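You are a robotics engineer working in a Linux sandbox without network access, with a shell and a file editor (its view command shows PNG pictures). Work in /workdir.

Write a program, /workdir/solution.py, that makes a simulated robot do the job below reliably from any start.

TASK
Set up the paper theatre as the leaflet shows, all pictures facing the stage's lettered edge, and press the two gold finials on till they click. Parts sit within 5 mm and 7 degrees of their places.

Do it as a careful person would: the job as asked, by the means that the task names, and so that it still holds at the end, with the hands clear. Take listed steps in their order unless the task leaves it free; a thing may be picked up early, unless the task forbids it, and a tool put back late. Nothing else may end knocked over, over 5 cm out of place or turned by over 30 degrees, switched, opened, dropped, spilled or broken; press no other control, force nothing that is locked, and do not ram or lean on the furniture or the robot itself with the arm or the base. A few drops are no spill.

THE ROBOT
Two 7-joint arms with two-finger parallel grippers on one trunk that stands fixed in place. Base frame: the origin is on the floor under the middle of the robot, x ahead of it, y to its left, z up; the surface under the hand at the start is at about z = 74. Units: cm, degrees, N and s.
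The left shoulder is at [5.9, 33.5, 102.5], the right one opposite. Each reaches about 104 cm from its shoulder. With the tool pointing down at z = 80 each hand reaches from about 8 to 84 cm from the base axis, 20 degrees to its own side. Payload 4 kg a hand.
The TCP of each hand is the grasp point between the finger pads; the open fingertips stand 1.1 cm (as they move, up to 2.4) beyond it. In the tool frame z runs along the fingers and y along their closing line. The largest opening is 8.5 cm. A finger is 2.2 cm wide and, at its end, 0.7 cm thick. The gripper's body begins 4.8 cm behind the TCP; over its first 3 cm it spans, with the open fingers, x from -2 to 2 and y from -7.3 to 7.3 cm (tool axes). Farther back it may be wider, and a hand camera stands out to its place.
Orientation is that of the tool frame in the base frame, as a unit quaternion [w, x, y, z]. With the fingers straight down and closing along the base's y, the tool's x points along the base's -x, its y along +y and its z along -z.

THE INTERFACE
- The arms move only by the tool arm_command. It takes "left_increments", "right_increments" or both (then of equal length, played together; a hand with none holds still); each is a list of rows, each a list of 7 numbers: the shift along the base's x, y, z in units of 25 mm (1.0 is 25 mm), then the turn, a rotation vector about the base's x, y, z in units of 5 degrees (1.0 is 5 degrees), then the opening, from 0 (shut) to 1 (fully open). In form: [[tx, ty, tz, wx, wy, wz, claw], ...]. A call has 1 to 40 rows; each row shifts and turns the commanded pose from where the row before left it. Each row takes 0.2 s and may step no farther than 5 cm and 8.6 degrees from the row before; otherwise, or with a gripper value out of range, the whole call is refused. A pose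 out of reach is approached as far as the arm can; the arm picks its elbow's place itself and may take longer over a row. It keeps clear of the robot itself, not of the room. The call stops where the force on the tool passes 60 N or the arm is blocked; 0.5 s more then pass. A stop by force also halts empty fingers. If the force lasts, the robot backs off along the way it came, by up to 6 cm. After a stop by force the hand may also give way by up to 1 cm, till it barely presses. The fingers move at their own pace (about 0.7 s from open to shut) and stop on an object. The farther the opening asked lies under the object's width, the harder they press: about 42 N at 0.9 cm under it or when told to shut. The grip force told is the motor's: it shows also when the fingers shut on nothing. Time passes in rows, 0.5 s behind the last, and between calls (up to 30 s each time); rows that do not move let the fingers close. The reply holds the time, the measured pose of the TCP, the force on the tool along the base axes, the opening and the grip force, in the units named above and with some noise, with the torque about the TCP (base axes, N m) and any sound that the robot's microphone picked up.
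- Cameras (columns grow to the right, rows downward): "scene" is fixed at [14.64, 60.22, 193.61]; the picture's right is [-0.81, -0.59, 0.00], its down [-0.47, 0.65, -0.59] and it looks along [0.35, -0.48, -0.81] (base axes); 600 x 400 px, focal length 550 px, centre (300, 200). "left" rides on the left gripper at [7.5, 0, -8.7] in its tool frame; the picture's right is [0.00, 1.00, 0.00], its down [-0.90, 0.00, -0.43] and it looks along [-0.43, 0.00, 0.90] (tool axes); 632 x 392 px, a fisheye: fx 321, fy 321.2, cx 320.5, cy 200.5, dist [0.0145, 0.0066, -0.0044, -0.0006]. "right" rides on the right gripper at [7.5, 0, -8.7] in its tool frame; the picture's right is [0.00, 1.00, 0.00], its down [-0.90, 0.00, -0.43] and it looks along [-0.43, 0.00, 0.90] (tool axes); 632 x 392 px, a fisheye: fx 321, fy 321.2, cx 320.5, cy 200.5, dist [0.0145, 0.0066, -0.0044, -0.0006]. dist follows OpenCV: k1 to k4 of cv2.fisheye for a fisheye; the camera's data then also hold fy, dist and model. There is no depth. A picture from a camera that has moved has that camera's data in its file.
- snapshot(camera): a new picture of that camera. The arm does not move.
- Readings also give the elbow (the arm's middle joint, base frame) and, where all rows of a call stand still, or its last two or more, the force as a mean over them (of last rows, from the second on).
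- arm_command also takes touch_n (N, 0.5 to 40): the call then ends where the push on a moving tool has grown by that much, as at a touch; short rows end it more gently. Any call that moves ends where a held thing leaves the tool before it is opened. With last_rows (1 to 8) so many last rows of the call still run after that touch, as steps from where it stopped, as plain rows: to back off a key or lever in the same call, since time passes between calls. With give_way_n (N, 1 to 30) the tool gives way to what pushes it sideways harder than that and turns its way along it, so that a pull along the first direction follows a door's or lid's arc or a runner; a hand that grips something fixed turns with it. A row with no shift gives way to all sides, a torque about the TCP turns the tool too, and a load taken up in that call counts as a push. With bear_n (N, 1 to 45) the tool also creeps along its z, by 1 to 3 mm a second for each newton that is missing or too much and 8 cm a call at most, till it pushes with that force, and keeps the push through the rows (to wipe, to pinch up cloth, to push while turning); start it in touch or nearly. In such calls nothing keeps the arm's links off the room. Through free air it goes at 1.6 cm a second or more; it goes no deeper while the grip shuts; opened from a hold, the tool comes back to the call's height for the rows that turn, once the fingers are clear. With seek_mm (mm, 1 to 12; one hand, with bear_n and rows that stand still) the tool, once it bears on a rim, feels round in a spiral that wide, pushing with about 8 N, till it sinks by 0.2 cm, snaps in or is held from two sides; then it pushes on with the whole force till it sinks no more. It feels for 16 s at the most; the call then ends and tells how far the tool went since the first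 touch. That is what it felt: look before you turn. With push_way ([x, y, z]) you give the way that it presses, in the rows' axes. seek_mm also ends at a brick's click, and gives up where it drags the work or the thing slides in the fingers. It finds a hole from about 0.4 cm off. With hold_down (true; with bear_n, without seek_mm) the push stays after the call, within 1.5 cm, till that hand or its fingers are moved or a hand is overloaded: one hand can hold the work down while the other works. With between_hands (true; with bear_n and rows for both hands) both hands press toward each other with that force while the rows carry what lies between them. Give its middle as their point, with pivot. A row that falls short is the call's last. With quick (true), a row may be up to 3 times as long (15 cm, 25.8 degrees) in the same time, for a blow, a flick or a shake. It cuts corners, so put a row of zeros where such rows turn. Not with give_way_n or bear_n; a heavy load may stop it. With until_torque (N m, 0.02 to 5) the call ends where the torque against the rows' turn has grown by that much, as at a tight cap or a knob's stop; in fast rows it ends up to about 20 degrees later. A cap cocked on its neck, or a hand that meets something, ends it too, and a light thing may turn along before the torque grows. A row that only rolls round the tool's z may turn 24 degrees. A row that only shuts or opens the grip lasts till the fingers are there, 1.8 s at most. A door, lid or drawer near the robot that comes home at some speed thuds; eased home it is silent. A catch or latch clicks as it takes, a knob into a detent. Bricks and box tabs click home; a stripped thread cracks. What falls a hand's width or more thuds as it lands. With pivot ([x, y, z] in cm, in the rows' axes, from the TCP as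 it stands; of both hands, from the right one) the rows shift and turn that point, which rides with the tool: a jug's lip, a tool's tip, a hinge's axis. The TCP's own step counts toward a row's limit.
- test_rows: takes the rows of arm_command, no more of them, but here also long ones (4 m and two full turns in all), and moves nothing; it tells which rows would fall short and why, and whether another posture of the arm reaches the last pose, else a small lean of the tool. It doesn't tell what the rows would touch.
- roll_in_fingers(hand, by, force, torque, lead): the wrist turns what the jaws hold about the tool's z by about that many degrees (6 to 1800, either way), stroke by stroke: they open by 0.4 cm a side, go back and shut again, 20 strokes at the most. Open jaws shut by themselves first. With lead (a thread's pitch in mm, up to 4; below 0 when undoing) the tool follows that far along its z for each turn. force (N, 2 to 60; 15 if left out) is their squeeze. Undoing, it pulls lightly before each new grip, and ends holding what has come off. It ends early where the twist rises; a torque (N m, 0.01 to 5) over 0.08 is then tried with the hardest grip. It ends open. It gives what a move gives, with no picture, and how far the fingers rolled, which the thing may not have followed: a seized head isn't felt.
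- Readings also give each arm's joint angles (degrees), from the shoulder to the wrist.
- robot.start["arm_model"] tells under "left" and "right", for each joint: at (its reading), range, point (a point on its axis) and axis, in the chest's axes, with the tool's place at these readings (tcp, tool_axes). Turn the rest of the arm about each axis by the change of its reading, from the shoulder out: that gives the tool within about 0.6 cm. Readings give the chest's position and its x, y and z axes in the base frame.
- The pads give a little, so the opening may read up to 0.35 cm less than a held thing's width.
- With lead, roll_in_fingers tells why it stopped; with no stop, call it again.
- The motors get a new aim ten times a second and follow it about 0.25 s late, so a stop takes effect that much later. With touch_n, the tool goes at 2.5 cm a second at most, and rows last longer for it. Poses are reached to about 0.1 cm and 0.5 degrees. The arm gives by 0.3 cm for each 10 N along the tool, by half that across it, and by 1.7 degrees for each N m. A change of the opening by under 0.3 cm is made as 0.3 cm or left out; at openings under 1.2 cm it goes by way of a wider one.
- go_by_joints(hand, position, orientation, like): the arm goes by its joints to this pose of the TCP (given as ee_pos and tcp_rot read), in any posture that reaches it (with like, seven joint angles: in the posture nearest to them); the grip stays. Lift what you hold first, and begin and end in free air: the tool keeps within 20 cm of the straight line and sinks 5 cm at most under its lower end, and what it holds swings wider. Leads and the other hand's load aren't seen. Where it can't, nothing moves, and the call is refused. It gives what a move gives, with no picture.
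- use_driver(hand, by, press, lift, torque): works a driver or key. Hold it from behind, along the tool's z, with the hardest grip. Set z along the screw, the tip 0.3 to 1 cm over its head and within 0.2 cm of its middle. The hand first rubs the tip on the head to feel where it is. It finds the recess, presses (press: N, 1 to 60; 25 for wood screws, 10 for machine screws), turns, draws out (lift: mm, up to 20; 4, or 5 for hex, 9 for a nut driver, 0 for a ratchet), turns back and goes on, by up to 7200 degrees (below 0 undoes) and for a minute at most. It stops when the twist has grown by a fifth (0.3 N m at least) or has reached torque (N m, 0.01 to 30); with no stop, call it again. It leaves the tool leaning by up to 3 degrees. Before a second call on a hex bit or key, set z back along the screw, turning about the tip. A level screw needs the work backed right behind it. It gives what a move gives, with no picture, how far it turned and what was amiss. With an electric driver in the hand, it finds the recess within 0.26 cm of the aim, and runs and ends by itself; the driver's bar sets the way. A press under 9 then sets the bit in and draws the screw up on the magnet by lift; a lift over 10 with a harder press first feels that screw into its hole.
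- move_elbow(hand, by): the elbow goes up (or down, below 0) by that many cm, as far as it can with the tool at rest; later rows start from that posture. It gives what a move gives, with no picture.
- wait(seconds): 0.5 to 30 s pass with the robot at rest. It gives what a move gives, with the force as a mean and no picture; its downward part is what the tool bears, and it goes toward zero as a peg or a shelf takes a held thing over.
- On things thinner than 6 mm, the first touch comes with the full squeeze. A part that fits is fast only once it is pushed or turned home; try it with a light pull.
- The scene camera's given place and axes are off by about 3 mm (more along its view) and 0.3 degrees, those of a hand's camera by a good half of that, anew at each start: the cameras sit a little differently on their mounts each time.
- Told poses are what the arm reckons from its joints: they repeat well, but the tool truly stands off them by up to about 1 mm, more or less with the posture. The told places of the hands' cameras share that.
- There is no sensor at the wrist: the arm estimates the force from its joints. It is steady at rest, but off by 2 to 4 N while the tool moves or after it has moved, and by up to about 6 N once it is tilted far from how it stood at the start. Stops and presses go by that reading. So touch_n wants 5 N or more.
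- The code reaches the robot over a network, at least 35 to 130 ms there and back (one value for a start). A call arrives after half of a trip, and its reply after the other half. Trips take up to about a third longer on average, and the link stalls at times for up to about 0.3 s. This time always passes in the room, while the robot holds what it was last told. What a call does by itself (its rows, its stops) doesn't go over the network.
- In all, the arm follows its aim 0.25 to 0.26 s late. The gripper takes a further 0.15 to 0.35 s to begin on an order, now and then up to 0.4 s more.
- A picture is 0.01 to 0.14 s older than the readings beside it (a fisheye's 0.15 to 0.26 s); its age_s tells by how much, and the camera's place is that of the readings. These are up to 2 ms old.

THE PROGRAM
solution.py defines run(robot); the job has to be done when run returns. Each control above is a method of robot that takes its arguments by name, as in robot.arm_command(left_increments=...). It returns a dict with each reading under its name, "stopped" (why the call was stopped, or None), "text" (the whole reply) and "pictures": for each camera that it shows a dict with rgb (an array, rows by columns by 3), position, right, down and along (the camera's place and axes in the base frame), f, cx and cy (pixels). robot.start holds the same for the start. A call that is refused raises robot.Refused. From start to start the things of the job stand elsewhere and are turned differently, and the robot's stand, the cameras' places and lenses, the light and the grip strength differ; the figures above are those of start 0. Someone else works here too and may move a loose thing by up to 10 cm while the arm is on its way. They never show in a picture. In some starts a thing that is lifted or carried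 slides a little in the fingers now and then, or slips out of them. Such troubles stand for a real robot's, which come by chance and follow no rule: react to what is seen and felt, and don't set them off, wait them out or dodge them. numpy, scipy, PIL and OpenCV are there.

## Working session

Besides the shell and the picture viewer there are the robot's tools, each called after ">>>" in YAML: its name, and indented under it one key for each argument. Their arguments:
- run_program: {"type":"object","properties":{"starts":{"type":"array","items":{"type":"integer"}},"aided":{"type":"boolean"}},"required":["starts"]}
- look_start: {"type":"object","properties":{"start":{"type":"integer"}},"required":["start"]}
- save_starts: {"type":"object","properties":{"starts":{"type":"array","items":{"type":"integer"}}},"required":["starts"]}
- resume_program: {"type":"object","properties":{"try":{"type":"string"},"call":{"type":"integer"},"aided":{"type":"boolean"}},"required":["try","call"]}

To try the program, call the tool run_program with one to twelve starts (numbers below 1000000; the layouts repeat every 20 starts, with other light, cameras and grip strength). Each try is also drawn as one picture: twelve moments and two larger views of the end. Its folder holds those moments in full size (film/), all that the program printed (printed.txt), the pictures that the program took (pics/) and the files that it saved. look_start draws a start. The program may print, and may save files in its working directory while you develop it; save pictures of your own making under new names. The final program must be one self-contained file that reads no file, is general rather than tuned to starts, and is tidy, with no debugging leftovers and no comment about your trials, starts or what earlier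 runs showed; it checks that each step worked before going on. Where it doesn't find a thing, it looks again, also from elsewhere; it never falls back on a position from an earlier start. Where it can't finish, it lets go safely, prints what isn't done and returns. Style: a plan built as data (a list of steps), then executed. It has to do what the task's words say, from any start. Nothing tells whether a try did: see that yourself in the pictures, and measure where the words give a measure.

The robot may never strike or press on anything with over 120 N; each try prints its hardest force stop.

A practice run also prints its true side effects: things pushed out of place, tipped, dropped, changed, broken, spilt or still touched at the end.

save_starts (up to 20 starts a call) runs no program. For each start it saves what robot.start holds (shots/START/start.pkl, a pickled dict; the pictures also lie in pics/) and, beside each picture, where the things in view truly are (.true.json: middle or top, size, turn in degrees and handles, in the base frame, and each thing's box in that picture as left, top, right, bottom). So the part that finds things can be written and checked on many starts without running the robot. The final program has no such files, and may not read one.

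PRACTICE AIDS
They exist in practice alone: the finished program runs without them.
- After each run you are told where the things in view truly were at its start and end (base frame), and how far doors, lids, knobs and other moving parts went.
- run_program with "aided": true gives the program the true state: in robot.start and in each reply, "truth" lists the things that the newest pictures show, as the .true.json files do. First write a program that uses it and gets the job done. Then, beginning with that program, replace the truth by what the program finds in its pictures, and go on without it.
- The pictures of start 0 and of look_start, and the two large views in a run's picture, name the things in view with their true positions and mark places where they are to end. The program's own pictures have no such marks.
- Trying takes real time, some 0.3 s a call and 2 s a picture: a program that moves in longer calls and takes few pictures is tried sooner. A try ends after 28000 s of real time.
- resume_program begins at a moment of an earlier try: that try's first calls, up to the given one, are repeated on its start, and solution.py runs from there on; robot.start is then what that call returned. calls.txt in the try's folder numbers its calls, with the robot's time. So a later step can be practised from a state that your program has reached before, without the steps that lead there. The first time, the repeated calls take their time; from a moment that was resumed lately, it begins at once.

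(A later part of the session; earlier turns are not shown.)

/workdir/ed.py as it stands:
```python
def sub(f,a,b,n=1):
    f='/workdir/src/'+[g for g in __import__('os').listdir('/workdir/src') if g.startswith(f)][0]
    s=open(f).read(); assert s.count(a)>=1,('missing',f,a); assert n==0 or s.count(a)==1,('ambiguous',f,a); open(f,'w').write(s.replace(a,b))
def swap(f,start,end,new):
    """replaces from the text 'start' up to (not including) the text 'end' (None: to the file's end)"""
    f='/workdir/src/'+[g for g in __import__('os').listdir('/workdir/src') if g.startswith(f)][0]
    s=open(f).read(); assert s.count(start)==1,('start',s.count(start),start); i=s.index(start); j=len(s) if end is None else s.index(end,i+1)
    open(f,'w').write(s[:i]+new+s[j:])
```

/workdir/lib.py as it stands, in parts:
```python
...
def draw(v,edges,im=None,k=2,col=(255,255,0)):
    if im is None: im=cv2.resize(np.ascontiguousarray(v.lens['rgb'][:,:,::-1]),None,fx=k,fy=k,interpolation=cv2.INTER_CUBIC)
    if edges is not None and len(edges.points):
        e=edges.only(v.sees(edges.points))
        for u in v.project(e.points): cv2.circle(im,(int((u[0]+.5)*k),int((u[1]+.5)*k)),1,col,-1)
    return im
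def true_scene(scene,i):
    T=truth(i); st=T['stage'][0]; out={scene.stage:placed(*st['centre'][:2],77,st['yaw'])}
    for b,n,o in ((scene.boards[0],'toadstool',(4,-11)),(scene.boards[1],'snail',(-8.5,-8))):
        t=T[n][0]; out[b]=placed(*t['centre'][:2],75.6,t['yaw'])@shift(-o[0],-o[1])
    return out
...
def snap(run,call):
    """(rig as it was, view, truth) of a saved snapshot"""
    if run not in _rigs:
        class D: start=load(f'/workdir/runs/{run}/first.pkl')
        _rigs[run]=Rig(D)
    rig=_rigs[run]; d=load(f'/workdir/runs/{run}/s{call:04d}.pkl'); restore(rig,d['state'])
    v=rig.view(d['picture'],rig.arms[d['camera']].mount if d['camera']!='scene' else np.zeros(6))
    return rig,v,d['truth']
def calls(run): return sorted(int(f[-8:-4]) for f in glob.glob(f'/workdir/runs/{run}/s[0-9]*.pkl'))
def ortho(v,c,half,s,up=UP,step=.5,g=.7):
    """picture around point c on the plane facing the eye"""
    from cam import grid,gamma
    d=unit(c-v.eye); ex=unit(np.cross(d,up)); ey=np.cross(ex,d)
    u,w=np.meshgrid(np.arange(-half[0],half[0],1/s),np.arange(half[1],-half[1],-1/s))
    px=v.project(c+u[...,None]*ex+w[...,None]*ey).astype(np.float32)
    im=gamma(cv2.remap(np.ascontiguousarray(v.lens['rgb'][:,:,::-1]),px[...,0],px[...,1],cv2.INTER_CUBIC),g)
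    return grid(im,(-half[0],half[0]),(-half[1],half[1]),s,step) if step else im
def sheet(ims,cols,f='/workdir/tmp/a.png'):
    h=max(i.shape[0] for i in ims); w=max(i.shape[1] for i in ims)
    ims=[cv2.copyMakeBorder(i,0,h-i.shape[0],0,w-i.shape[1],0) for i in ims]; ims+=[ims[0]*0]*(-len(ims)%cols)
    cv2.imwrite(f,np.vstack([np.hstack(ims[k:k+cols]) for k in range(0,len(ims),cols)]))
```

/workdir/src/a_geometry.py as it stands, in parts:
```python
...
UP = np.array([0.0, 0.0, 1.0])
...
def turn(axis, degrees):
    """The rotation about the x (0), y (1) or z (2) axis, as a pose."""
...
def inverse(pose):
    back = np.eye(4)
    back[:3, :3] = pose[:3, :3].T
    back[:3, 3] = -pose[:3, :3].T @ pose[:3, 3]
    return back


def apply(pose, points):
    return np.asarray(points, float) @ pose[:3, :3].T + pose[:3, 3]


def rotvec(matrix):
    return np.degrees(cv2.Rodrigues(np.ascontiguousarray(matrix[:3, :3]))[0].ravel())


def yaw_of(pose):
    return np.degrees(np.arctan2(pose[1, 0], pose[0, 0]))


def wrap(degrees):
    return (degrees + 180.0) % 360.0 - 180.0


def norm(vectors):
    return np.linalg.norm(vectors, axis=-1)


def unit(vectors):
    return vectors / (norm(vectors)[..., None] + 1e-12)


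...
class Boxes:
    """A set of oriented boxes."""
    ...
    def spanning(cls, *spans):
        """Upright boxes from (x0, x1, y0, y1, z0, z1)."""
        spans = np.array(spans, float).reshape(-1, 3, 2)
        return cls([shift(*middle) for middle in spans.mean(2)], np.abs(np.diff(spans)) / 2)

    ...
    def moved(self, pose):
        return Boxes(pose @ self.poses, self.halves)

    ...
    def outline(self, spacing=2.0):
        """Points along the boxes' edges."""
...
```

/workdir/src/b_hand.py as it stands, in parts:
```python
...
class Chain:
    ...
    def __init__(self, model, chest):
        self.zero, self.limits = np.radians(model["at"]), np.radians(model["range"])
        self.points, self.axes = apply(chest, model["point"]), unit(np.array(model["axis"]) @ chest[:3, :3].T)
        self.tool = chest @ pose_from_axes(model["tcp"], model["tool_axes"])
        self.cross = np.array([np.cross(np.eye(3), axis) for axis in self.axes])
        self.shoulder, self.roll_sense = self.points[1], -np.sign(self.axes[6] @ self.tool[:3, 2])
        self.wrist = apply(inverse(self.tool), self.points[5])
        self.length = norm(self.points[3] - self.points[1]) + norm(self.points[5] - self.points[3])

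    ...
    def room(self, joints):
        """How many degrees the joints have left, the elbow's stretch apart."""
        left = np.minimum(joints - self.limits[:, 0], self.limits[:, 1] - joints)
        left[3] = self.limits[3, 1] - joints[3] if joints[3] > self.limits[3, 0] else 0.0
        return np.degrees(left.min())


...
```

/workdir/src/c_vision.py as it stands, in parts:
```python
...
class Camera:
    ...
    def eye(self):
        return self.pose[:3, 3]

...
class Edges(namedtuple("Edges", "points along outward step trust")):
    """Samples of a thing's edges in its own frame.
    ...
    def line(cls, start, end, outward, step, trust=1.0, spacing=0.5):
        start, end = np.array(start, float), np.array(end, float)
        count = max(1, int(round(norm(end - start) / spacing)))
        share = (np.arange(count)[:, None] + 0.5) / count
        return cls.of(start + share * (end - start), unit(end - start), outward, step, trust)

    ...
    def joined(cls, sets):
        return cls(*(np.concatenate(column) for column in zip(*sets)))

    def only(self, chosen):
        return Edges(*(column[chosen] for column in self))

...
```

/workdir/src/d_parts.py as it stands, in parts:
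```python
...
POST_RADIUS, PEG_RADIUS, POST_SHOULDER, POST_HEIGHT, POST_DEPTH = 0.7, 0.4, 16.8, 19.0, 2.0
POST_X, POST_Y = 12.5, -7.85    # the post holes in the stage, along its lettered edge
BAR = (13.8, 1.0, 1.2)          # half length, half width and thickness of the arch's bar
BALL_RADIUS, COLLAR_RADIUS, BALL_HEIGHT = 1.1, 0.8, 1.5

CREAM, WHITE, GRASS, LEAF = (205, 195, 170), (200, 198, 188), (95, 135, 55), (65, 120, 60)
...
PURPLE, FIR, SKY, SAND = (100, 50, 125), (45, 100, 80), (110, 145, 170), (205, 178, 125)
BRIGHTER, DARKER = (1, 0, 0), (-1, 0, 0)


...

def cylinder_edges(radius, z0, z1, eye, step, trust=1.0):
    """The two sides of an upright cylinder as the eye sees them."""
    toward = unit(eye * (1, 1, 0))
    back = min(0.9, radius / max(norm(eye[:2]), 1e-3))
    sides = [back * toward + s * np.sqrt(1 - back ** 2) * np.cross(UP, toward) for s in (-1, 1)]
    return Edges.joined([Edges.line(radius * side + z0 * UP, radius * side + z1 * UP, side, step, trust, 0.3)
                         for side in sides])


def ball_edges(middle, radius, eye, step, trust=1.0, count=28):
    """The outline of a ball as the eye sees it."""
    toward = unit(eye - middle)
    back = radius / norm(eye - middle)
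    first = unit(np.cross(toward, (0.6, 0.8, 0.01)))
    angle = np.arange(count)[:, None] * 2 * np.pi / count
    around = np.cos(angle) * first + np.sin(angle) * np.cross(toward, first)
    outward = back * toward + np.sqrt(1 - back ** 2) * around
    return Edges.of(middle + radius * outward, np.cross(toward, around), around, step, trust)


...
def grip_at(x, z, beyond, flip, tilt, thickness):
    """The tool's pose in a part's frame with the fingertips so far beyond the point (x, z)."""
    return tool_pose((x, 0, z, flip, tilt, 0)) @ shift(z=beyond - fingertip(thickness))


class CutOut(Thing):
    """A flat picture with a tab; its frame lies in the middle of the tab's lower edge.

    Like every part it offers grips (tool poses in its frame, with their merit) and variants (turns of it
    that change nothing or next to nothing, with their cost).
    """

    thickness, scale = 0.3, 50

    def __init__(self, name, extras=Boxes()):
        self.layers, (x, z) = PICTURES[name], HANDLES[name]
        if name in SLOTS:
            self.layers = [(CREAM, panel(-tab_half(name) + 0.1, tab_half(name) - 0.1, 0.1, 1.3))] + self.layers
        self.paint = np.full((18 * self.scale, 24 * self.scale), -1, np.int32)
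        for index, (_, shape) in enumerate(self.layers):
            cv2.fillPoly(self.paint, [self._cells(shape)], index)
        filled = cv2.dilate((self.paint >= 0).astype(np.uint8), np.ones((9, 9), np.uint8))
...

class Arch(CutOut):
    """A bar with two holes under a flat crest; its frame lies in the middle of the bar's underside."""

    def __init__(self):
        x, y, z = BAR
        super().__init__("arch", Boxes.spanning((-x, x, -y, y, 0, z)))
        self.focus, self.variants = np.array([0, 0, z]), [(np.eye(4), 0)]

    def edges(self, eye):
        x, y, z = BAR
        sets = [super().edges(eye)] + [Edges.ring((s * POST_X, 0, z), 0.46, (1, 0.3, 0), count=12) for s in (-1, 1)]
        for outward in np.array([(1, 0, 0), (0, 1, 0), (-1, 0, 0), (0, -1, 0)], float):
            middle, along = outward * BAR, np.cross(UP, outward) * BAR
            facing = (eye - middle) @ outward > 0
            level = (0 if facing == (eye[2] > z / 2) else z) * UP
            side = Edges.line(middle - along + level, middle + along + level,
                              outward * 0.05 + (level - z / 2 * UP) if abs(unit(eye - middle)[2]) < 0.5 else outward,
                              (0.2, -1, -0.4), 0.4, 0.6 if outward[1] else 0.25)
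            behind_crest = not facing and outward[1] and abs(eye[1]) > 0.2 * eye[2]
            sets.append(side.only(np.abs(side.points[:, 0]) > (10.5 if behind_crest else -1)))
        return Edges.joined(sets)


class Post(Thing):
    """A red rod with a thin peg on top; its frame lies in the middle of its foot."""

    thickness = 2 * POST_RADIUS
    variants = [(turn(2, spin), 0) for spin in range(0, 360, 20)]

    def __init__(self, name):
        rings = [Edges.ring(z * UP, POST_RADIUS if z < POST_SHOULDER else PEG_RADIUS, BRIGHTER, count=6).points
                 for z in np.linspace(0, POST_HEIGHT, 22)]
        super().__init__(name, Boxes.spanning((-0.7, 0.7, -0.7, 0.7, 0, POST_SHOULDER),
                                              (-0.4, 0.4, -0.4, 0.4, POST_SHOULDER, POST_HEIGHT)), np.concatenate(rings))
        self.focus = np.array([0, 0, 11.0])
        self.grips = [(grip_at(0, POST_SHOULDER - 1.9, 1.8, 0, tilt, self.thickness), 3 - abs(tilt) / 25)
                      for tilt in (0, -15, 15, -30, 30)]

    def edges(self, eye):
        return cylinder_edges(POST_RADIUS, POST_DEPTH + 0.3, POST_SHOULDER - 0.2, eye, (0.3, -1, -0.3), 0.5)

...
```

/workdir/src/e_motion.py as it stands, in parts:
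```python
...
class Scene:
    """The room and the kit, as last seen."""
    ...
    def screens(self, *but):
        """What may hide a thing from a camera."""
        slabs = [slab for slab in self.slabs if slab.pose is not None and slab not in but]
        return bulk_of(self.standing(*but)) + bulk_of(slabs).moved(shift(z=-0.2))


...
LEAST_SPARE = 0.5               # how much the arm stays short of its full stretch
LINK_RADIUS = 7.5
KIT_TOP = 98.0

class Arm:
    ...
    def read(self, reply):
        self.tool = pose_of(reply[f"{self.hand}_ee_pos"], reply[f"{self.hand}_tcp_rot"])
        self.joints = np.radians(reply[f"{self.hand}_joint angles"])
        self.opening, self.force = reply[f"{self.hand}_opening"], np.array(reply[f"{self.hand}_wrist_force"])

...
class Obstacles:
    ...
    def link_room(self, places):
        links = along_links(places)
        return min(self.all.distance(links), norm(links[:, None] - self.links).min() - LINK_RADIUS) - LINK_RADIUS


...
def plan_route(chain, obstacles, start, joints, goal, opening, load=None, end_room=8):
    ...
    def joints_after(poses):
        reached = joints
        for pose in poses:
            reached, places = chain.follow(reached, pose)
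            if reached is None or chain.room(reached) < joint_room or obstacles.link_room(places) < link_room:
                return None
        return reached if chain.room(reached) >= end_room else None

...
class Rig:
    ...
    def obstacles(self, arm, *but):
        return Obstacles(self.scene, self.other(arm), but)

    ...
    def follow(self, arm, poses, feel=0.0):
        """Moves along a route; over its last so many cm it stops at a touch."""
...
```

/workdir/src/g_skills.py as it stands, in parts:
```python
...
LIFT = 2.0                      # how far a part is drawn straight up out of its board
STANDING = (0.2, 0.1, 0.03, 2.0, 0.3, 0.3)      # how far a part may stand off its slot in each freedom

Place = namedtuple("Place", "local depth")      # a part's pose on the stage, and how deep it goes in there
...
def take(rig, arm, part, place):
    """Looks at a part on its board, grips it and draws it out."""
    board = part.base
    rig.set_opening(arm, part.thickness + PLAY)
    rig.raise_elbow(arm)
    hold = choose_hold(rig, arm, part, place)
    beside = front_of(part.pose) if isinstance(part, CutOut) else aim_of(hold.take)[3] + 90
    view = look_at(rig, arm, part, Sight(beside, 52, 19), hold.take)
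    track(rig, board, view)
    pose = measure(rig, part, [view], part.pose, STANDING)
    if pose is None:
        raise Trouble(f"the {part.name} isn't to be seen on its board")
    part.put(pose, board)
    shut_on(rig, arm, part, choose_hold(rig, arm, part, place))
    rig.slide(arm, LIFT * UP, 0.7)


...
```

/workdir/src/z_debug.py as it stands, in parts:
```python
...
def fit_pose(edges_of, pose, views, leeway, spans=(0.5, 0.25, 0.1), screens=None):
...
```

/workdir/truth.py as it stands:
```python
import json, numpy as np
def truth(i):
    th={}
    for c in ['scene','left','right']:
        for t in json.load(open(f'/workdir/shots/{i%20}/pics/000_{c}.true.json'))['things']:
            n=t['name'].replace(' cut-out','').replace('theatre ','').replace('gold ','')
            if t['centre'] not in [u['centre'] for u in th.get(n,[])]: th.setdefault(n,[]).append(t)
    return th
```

```bash
cd /workdir
cat > tmp/e.py <<'E'
from ed import *
sub('b','''        self.points, self.axes = apply(chest''','''        self.limits[5, 0] = np.radians(6)       # a straight wrist would swing the elbow out
        self.points, self.axes = apply(chest''')
sub('e','''            reached, places = chain.follow(reached, pose)
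            if reached is None or chain.room(reached) < joint_room or obstacles.link_room(places) < link_room:
                return None
''','''            before, (reached, places) = reached, chain.follow(reached, pose)
            if reached is None or chain.room(reached) < joint_room or obstacles.link_room(places) < link_room:
                return None
            if np.degrees(abs(reached[4] - before[4])) > FOREARM_ROLL:
                return None
''')
sub('e','''LINK_RADIUS = 7.5
''','''FOREARM_ROLL = 11               # degrees a row; beyond that the elbow's way can't be foreseen
LINK_RADIUS = 7.5
''')
E
PYTHONPATH=$PYTHONPATH:/workdir python3 tmp/e.py
cat > tmp/f4.py <<'E'
exec(open('/workdir/lib.py').read())
for i in range(20):
    sc=Scene() if i==0 else sc
    ts=true_scene(sc,i); b=ts[sc.boards[1]]; T=truth(i)
    print(i,[apply(inverse(b),t['centre']).round(1) for t in T['finial']], 'arch',apply(inverse(b),T['arch'][0]['centre']).round(1),round(wrap(T['arch'][0]['yaw']-yaw_of(b))),T['arch'][0]['tilt'],[ (apply(inverse(b),t['centre']).round(1),t['tilt']) for t in T['post']])
print(T['arch'],T['post'])
E
python3 tmp/f4.py
```

```text
0 [array([-8.1, 13.6,  1. ]), array([15.6,  9.3, -0.4])] arch [ 8.3 -0.1  3.5] -90 0 [(array([ 0.6, 10.4,  8.3]), 0), (array([0.6, 3.4, 8.3]), 0)]
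1 [array([-10.8, -11. ,   1. ]), array([-17.3,  10.4,  -0.6])] arch [8.2 0.  3.5] -90 0 [(array([ 0.4, 10.5,  8.3]), 0), (array([0.4, 3.5, 8.3]), 0)]
2 [array([  2. , -11.3,   1. ]), array([-10.9,   3.8,   1. ])] arch [ 8.3 -0.   3.5] -90 0 [(array([ 0.5, 10.5,  8.3]), 0), (array([0.5, 3.5, 8.3]), 0)]
3 [array([-10.4, -14.4,   1. ]), array([ 2.4, -8.3,  1. ])] arch [8.3 0.  3.5] -90 0 [(array([ 0.5, 10.5,  8.3]), 0), (array([0.5, 3.5, 8.3]), 0)]
4 [array([11.7, -2. ,  1. ]), array([-7.2,  4.6,  1. ])] arch [ 8.3 -0.1  3.5] -90 0 [(array([ 0.5, 10.5,  8.3]), 0), (array([0.5, 3.5, 8.3]), 0)]
5 [array([-6. ,  5.8,  1. ]), array([ 1.3, -3.9,  1. ])] arch [ 8.3 -0.   3.5] -90 0 [(array([ 0.5, 10.5,  8.3]), 0), (array([0.5, 3.5, 8.3]), 0)]
6 [array([-12.7,  -4.7,   1. ]), array([12.5,  2.7,  1. ])] arch [8.3 0.2 3.5] -90 0 [(array([ 0.4, 10.6,  8.3]), 0), (array([0.4, 3.7, 8.3]), 0)]
7 [array([14.1,  9.1, -0.4]), array([ -6.1, -12.5,   1. ])] arch [8.3 0.  3.5] -90 0 [(array([ 0.5, 10.5,  8.3]), 0), (array([0.5, 3.5, 8.3]), 0)]
8 [array([ 13. , -11.7,   1.1]), array([-15.6,  -3.8,  -0.3])] arch [ 8.4 -0.1  3.5] -90 0 [(array([ 0.6, 10.4,  8.3]), 0), (array([0.6, 3.5, 8.3]), 0)]
9 [array([-10.9,   6.5,   1. ]), array([ -8.1, -14.5,   1. ])] arch [ 8.4 -0.1  3.5] -90 0 [(array([ 0.7, 10.5,  8.3]), 0), (array([0.6, 3.5, 8.3]), 0)]
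10 [array([-4.9, 14.5,  1. ]), array([-2.2, -4.6,  1. ])] arch [ 8.3 -0.1  3.5] -90 0 [(array([ 0.5, 10.4,  8.3]), 0), (array([0.5, 3.5, 8.3]), 0)]
11 [array([-10.7,   5.1,   1. ]), array([-7.9, -2.6,  1. ])] arch [ 8.3 -0.1  3.5] -90 0 [(array([ 0.6, 10.4,  8.3]), 0), (array([0.6, 3.4, 8.3]), 0)]
12 [array([-3.8, -4.1,  1. ]), array([-10.6,   5.8,   1. ])] arch [ 8.4 -0.1  3.5] -90 0 [(array([ 0.7, 10.4,  8.3]), 0), (array([0.6, 3.4, 8.3]), 0)]
13 [array([-17.8,  -2. ,  -0.6]), array([-7.2,  3.3,  1. ])] arch [ 8.3 -0.   3.5] -90 0 [(array([ 0.5, 10.5,  8.3]), 0), (array([0.5, 3.5, 8.3]), 0)]
14 [array([-1.7, -4.9,  1. ]), array([ 3. , 24. , -0.6])] arch [ 8.4 -0.1  3.5] -90 0 [(array([ 0.6, 10.5,  8.3]), 0), (array([0.6, 3.5, 8.3]), 0)]
15 [array([-0.2, 14. ,  1. ]), array([ -1. , -13.4,   1. ])] arch [ 8.3 -0.1  3.5] -90 0 [(array([ 0.5, 10.4,  8.3]), 0), (array([0.5, 3.4, 8.3]), 0)]
16 [array([-11.1,   4.3,   1. ]), array([-12.4, -11. ,   1. ])] arch [ 8.3 -0.1  3.5] -90 0 [(array([ 0.6, 10.4,  8.3]), 0), (array([0.5, 3.4, 8.3]), 0)]
17 [array([-7.3,  5.9,  1. ]), array([12.1,  3.3,  1. ])] arch [8.3 0.  3.5] -90 0 [(array([ 0.5, 10.5,  8.3]), 0), (array([0.6, 3.5, 8.3]), 0)]
18 [array([ -3.6, -18.3,  -0.6]), array([-3. , -8.8,  1. ])] arch [8.3 0.  3.5] -90 0 [(array([ 0.5, 10.5,  8.3]), 0), (array([0.5, 3.5, 8.3]), 0)]
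19 [array([ -8.9, -11.3,   1. ]), array([ 1. , -0.1,  1. ])] arch [8.2 0.1 3.5] -90 0 [(array([ 0.4, 10.5,  8.3]), 0), (array([0.4, 3.5, 8.3]), 0)]
[{'name': 'theatre arch', 'centre': [67.2, -45.7, 79.1], 'size': [27.6, 2.0, 4.7], 'yaw': -179.0, 'tilt': 0, 'foot_top_z': [76.8, 81.5], 'box': [519, 102, 540, 174]}] [{'name': 'theatre post', 'centre': [77.5, -37.7, 83.9], 'size': [1.4, 1.4, 19.0], 'yaw': -89.0, 'tilt': 0, 'foot_top_z': [74.4, 93.4], 'box': [482, 88, 521, 124]}, {'name': 'theatre post', 'centre': [70.5, -37.8, 83.9], 'size': [1.4, 1.4, 19.0], 'yaw': -89.0, 'tilt': 0, 'foot_top_z': [74.4, 93.4], 'box': [485, 125, 524, 156]}]
```

```bash
cd /workdir && cat > tmp/f5.py <<'E'
exec(open('/workdir/lib.py').read())
ims=[]
for run in ('008_start0','008_start7'):
  for k,c,n in ((18,(0,0,17),'first post'),(22,(0,0,17),'first post'),(26,(12.5,0,.8),'arch'),(28,(12.5,0,.8),'arch'),(30,(12.5,0,.8),'arch')):
    rig,v,t=snap(run,k); p=rig.scene.parts[n]
    ims.append(ortho(v,apply(p.pose,c),(2.6,3),60,up=UP+(.01,0,0)))
sheet(ims,5)
E
python3 tmp/f5.py
```

```text
(no output)
```

View /workdir/tmp/a.png

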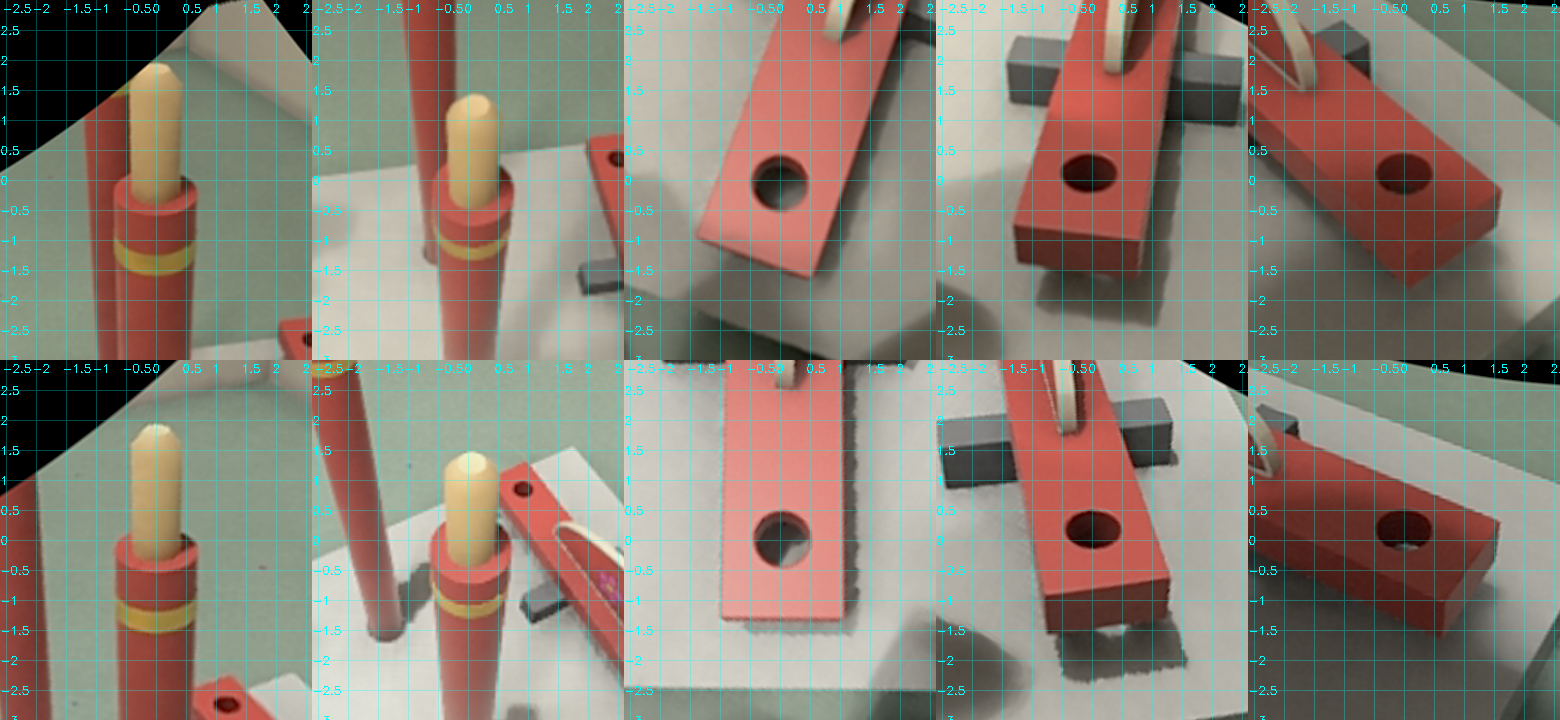

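```bash
cd /workdir && cat > tmp/e.py <<'E'
from ed import *
sub('d','BAR = (13.8, 1.0, 1.2) ','BAR = (13.8, 1.0, 1.0) ')
sub('d','''BALL_RADIUS, COLLAR_RADIUS, BALL_HEIGHT = 1.1, 0.8, 1.5
''','''BAND = (15.75, 16.15)           # the gold band round a post
BALL_RADIUS, BALL_HEIGHT = 1.1, 1.5
COLLAR_RADIUS, NECK_RADIUS, COLLAR_HEIGHT, SOCKET_RADIUS = 0.85, 0.75, 0.7, 0.42
''')
swap('d','def cylinder_edges','def ball_edges','''def cylinder_edges(radius, z0, z1, eye, step, trust=1.0, spacing=0.3, taper=0.0):
    """The two sides of an upright cylinder, thinner by taper at its top, as the eye sees them."""
    toward = unit(eye * (1, 1, 0))
    back = np.clip((radius - taper * (eye[2] - z0) / (z1 - z0)) / max(norm(eye[:2]), 1e-3), -0.9, 0.9)
    sides = [back * toward + s * np.sqrt(1 - back ** 2) * np.cross(UP, toward) for s in (-1, 1)]
    return Edges.joined([Edges.line(radius * side + z0 * UP, (radius - taper) * side + z1 * UP, side, step, trust, spacing)
                         for side in sides])


def near_arc(z, radius, eye, outward, step, trust=1.0):
    """The part of a ring round the z axis that faces the eye."""
    ring = Edges.ring(z * UP, radius, step, trust, 24)
    return ring._replace(outward=0 * ring.outward + outward).only(ring.outward @ unit(eye * (1, 1, 0)) > 0.5)


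''')
swap('d','class Arch(CutOut)',None,'''class Arch(CutOut):
    """A bar with two holes under a flat crest; its frame lies in the middle of the bar's underside."""

    leeway = (0.6, 0.6, 0.03, 1.0, 0.1, 2.0)

    def __init__(self):
        x, y, z = BAR
        super().__init__("arch", Boxes.spanning((-x, x, -y, y, 0, z)))
        self.focus, self.variants = np.array([0, 0, z]), [(np.eye(4), 0)]

    def edges(self, eye):
        """The crest's picture, the holes and the bar's outline."""
        x, y, z = BAR
        sets = [super().edges(eye)]
        if unit(eye)[2] > 0.3:
            sets += [Edges.ring((s * POST_X, 0, z), 0.46, (1, 0.3, 0), count=12) for s in (-1, 1)]
        for outward in np.array([(1, 0, 0), (0, 1, 0), (-1, 0, 0), (0, -1, 0)], float):
            middle, along = outward * BAR, np.cross(UP, outward) * BAR
            facing = (eye - middle) @ outward > 0
            level = 0 if facing == (eye[2] > z / 2) else z
            side = Edges.line(middle - along + level * UP, middle + along + level * UP, outward + (2 * level - z) * UP,
                              FROM_RED, 0.4, 0.6 if outward[1] else 0.25)
            behind_crest = outward[1] and not facing
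            sets.append(side.only(np.abs(side.points[:, 0]) > (11 if behind_crest else -1)))
        return Edges.joined(sets)


class Post(Thing):
    """A red rod with a thin peg on top; its frame lies in the middle of its foot."""

    thickness, leeway = 2 * POST_RADIUS, (0.1, 0.1, 0.03, 2.0, 2.0, 0)
    variants = [(turn(2, spin), 0) for spin in range(0, 360, 20)]

    def __init__(self, name):
        rings = [Edges.ring(z * UP, POST_RADIUS if z < POST_SHOULDER else PEG_RADIUS, BRIGHTER, count=6).points
                 for z in np.linspace(0, POST_HEIGHT, 22)]
        super().__init__(name, Boxes.spanning((-0.7, 0.7, -0.7, 0.7, 0, POST_SHOULDER),
                                              (-0.4, 0.4, -0.4, 0.4, POST_SHOULDER, POST_HEIGHT)), np.concatenate(rings))
        self.focus = np.array([0, 0, 12.0])
        self.grips = [(grip_at(0, POST_SHOULDER - 1.9, 1.8, 0, tilt, self.thickness), 3 - abs(tilt) / 25)
                      for tilt in (0, -15, 15, -30, 30)]

    def edges(self, eye):
        peg = cylinder_edges(PEG_RADIUS, POST_SHOULDER + BAR[2] + 0.05, POST_HEIGHT - 0.4, eye, (-0.5, -0.4, -0.6), 0.6, 0.1)
        band = [near_arc(z, POST_RADIUS, eye, s * UP, (-0.3, 1, -0.3), 0.5) for z, s in zip(BAND, (-1, 1))]
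        return Edges.joined([cylinder_edges(POST_RADIUS, POST_DEPTH + 0.3, BAND[0] - 0.2, eye, FROM_RED, 0.5, 0.4), peg, *band])


class Finial(Thing):
    """A gold ball on a collar; its frame lies in the ball's middle, with the socket toward -z."""

    thickness, focus = 2 * BALL_RADIUS, np.zeros(3)
    variants = [(turn(2, spin), 0) for spin in range(0, 360, 15)]

    def __init__(self, name):
        rings = [Edges.ring(z * UP, np.sqrt(BALL_RADIUS ** 2 - z ** 2), BRIGHTER, count=10).points
                 for z in (-0.55, 0, 0.55, 0.9, 1.09)]
        rings.append(Edges.ring(-BALL_HEIGHT * UP, COLLAR_RADIUS, BRIGHTER, count=10).points)
        super().__init__(name, Boxes.spanning((-0.8, 0.8, -0.8, 0.8, -BALL_HEIGHT, 0.8)), np.concatenate(rings))

    @staticmethod
    def _behind_collar(eye, points):
        rays = unit(points - eye)
        rise = np.where(np.abs(rays[:, 2:]) < 1e-6, 1e-6, rays[:, 2:])
        levels = np.linspace(-BALL_HEIGHT - 0.03, COLLAR_HEIGHT - BALL_HEIGHT, 8)
        return np.any([norm((eye + rays * (z - eye[2]) / rise)[:, :2]) < COLLAR_RADIUS for z in levels], 0)

    def edges(self, eye):
        """The outline of ball and collar against what lies behind them, and the socket's mouth."""
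        ball = ball_edges(np.zeros(3), BALL_RADIUS, eye, FROM_GOLD, 0.0)
        ball = ball.only(~self._behind_collar(eye, ball.points) & (ball.points[:, 2] > -0.7))
        mouth = -BALL_HEIGHT * UP
        rim = Edges.ring(mouth, COLLAR_RADIUS, FROM_GOLD, 0.0, 28)
        rim = rim.only((((eye - rim.points) * rim.outward).sum(1) > 0) != (eye[2] < mouth[2]))
        collar = Edges.joined([rim._replace(outward=rim.outward - UP),
                               cylinder_edges(COLLAR_RADIUS, mouth[2], mouth[2] + COLLAR_HEIGHT, eye, FROM_GOLD, 0.0, 0.12,
                                              COLLAR_RADIUS - NECK_RADIUS)])
        collar = collar.only(norm(np.cross(unit(collar.points - eye), eye)) > BALL_RADIUS + 0.06)
        socket = Edges.ring(mouth + 0.06 * UP, SOCKET_RADIUS, BRIGHTER, count=12)
        return Edges.joined([ball, collar, socket.only(np.full(12, unit(eye - mouth)[2] < -0.5))])
''')
sub('d','''BRIGHTER, DARKER = (1, 0, 0), (-1, 0, 0)
''','''BRIGHTER, DARKER, FROM_RED, FROM_GOLD = (1, 0, 0), (-1, 0, 0), (0.3, -1, -0.35), (0, -0.35, -1)
''')
sub('d','''    thickness, scale = 0.3, 50
''','''    thickness, leeway, scale = 0.3, (0.2, 0.1, 0.03, 2.0, 0.3, 0.3), 50
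''')
sub('d','''    Like every part it offers grips (tool poses in its frame, with their merit) and variants (turns of it
    that change nothing or next to nothing, with their cost).
''','''    Like every part it offers grips (tool poses in its frame, with their merit), variants (turns of it that
    change nothing or next to nothing, with their cost) and its leeway (how far it may stand off its place).
''')
sub('g','''STANDING = (0.2, 0.1, 0.03, 2.0, 0.3, 0.3)      # how far a part may stand off its slot in each freedom
''','')
sub('g','part.pose, STANDING)','part.pose, part.leeway)')
E
PYTHONPATH=$PYTHONPATH:/workdir python3 tmp/e.py
cat > tmp/f5.py <<'E'
exec(open('/workdir/lib.py').read())
ims=[]
for run in ('008_start0','008_start7'):
    V={k:snap(run,k)[1] for k in calls(run) if 14<=k<=30}
    rig=snap(run,30)[0]; sc=rig.scene
    for n,ks in (('first post',(16,)),('first post',(16,18,20,22,24)),('arch',(16,)),('arch',(26,28,30))):
        p=sc.parts[n]; vs=[V[k] for k in ks]
        lee=np.array(p.leeway); lee[2]=.5
        f=fit_pose(p.edges,p.pose,vs,lee,screens=sc.screens(p)); d=inverse(p.pose)@f.pose
        print(run,n,ks,f'{f.share:.2f}',f.count,d[:3,3],rotvec(d),f.spread)
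        if n=='arch':
            f2=fit_pose(lambda e:CutOut.edges(p,e),f.pose,[V[k] for k in V],(.3,.01,.5,.01,.01,.01),screens=sc.screens(p)); print('  crest',f2.share,f2.count,(inverse(f.pose)@f2.pose)[:3,3])
        v=vs[min(len(vs)-1,1)]
        ims.append(draw(v,p.edges(apply(inverse(f.pose),v.eye)).moved(f.pose)))
sheet([cv2.resize(i,None,fx=.75,fy=.75,interpolation=cv2.INTER_AREA) for i in ims[:6]],2)
E
python3 tmp/f5.py
```

```text
008_start0 first post (16,) 0.69 68 [ 0.03  0.02 -0.37] [-0.78 -0.    0.  ] [0.03 0.07 0.21 1.   0.24 0.  ]
008_start0 first post (16, 18, 20, 22, 24) 0.67 330 [ 0.01 -0.01 -0.16] [ 0.21  0.2  -0.  ] [0.02 0.02 0.02 0.1  0.08 0.  ]
008_start0 arch (16,) 0.95 222 [-0.02  0.05 -0.02] [ 0.6   0.02 -0.11] [0.02 0.03 0.05 0.29 0.07 0.08]
  crest 0.9471947194719472 574 [ 0.04  0.   -0.04]
008_start0 arch (26, 28, 30) 0.82 120 [0.02 0.02 0.02] [ 0.49  0.01 -0.24] [0.02 0.02 0.03 0.55 0.07 0.09]
  crest 0.9488448844884488 575 [ 0.03  0.01 -0.05]
008_start7 first post (16,) 0.97 95 [ 0.04  0.01 -0.32] [-0.77  0.3   0.  ] [0.04 0.06 0.16 0.69 0.38 0.  ]
008_start7 first post (16, 18, 20, 22, 24) 0.82 403 [ 0.05 -0.01 -0.09] [ 0.08 -0.2  -0.  ] [0.02 0.02 0.01 0.08 0.08 0.  ]
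008_start7 arch (16,) 0.98 216 [-0.02  0.07 -0.09] [ 0.51  0.   -0.08] [0.03 0.04 0.06 0.37 0.07 0.1 ]
  crest 0.9464285714285714 689 [0.02 0.   0.02]
008_start7 arch (26, 28, 30) 0.82 173 [-0.04  0.09  0.  ] [ 1.08 -0.06 -0.2 ] [0.01 0.02 0.02 0.32 0.07 0.08]
  crest 0.9164383561643835 669 [ 0.05 -0.   -0.06]
```

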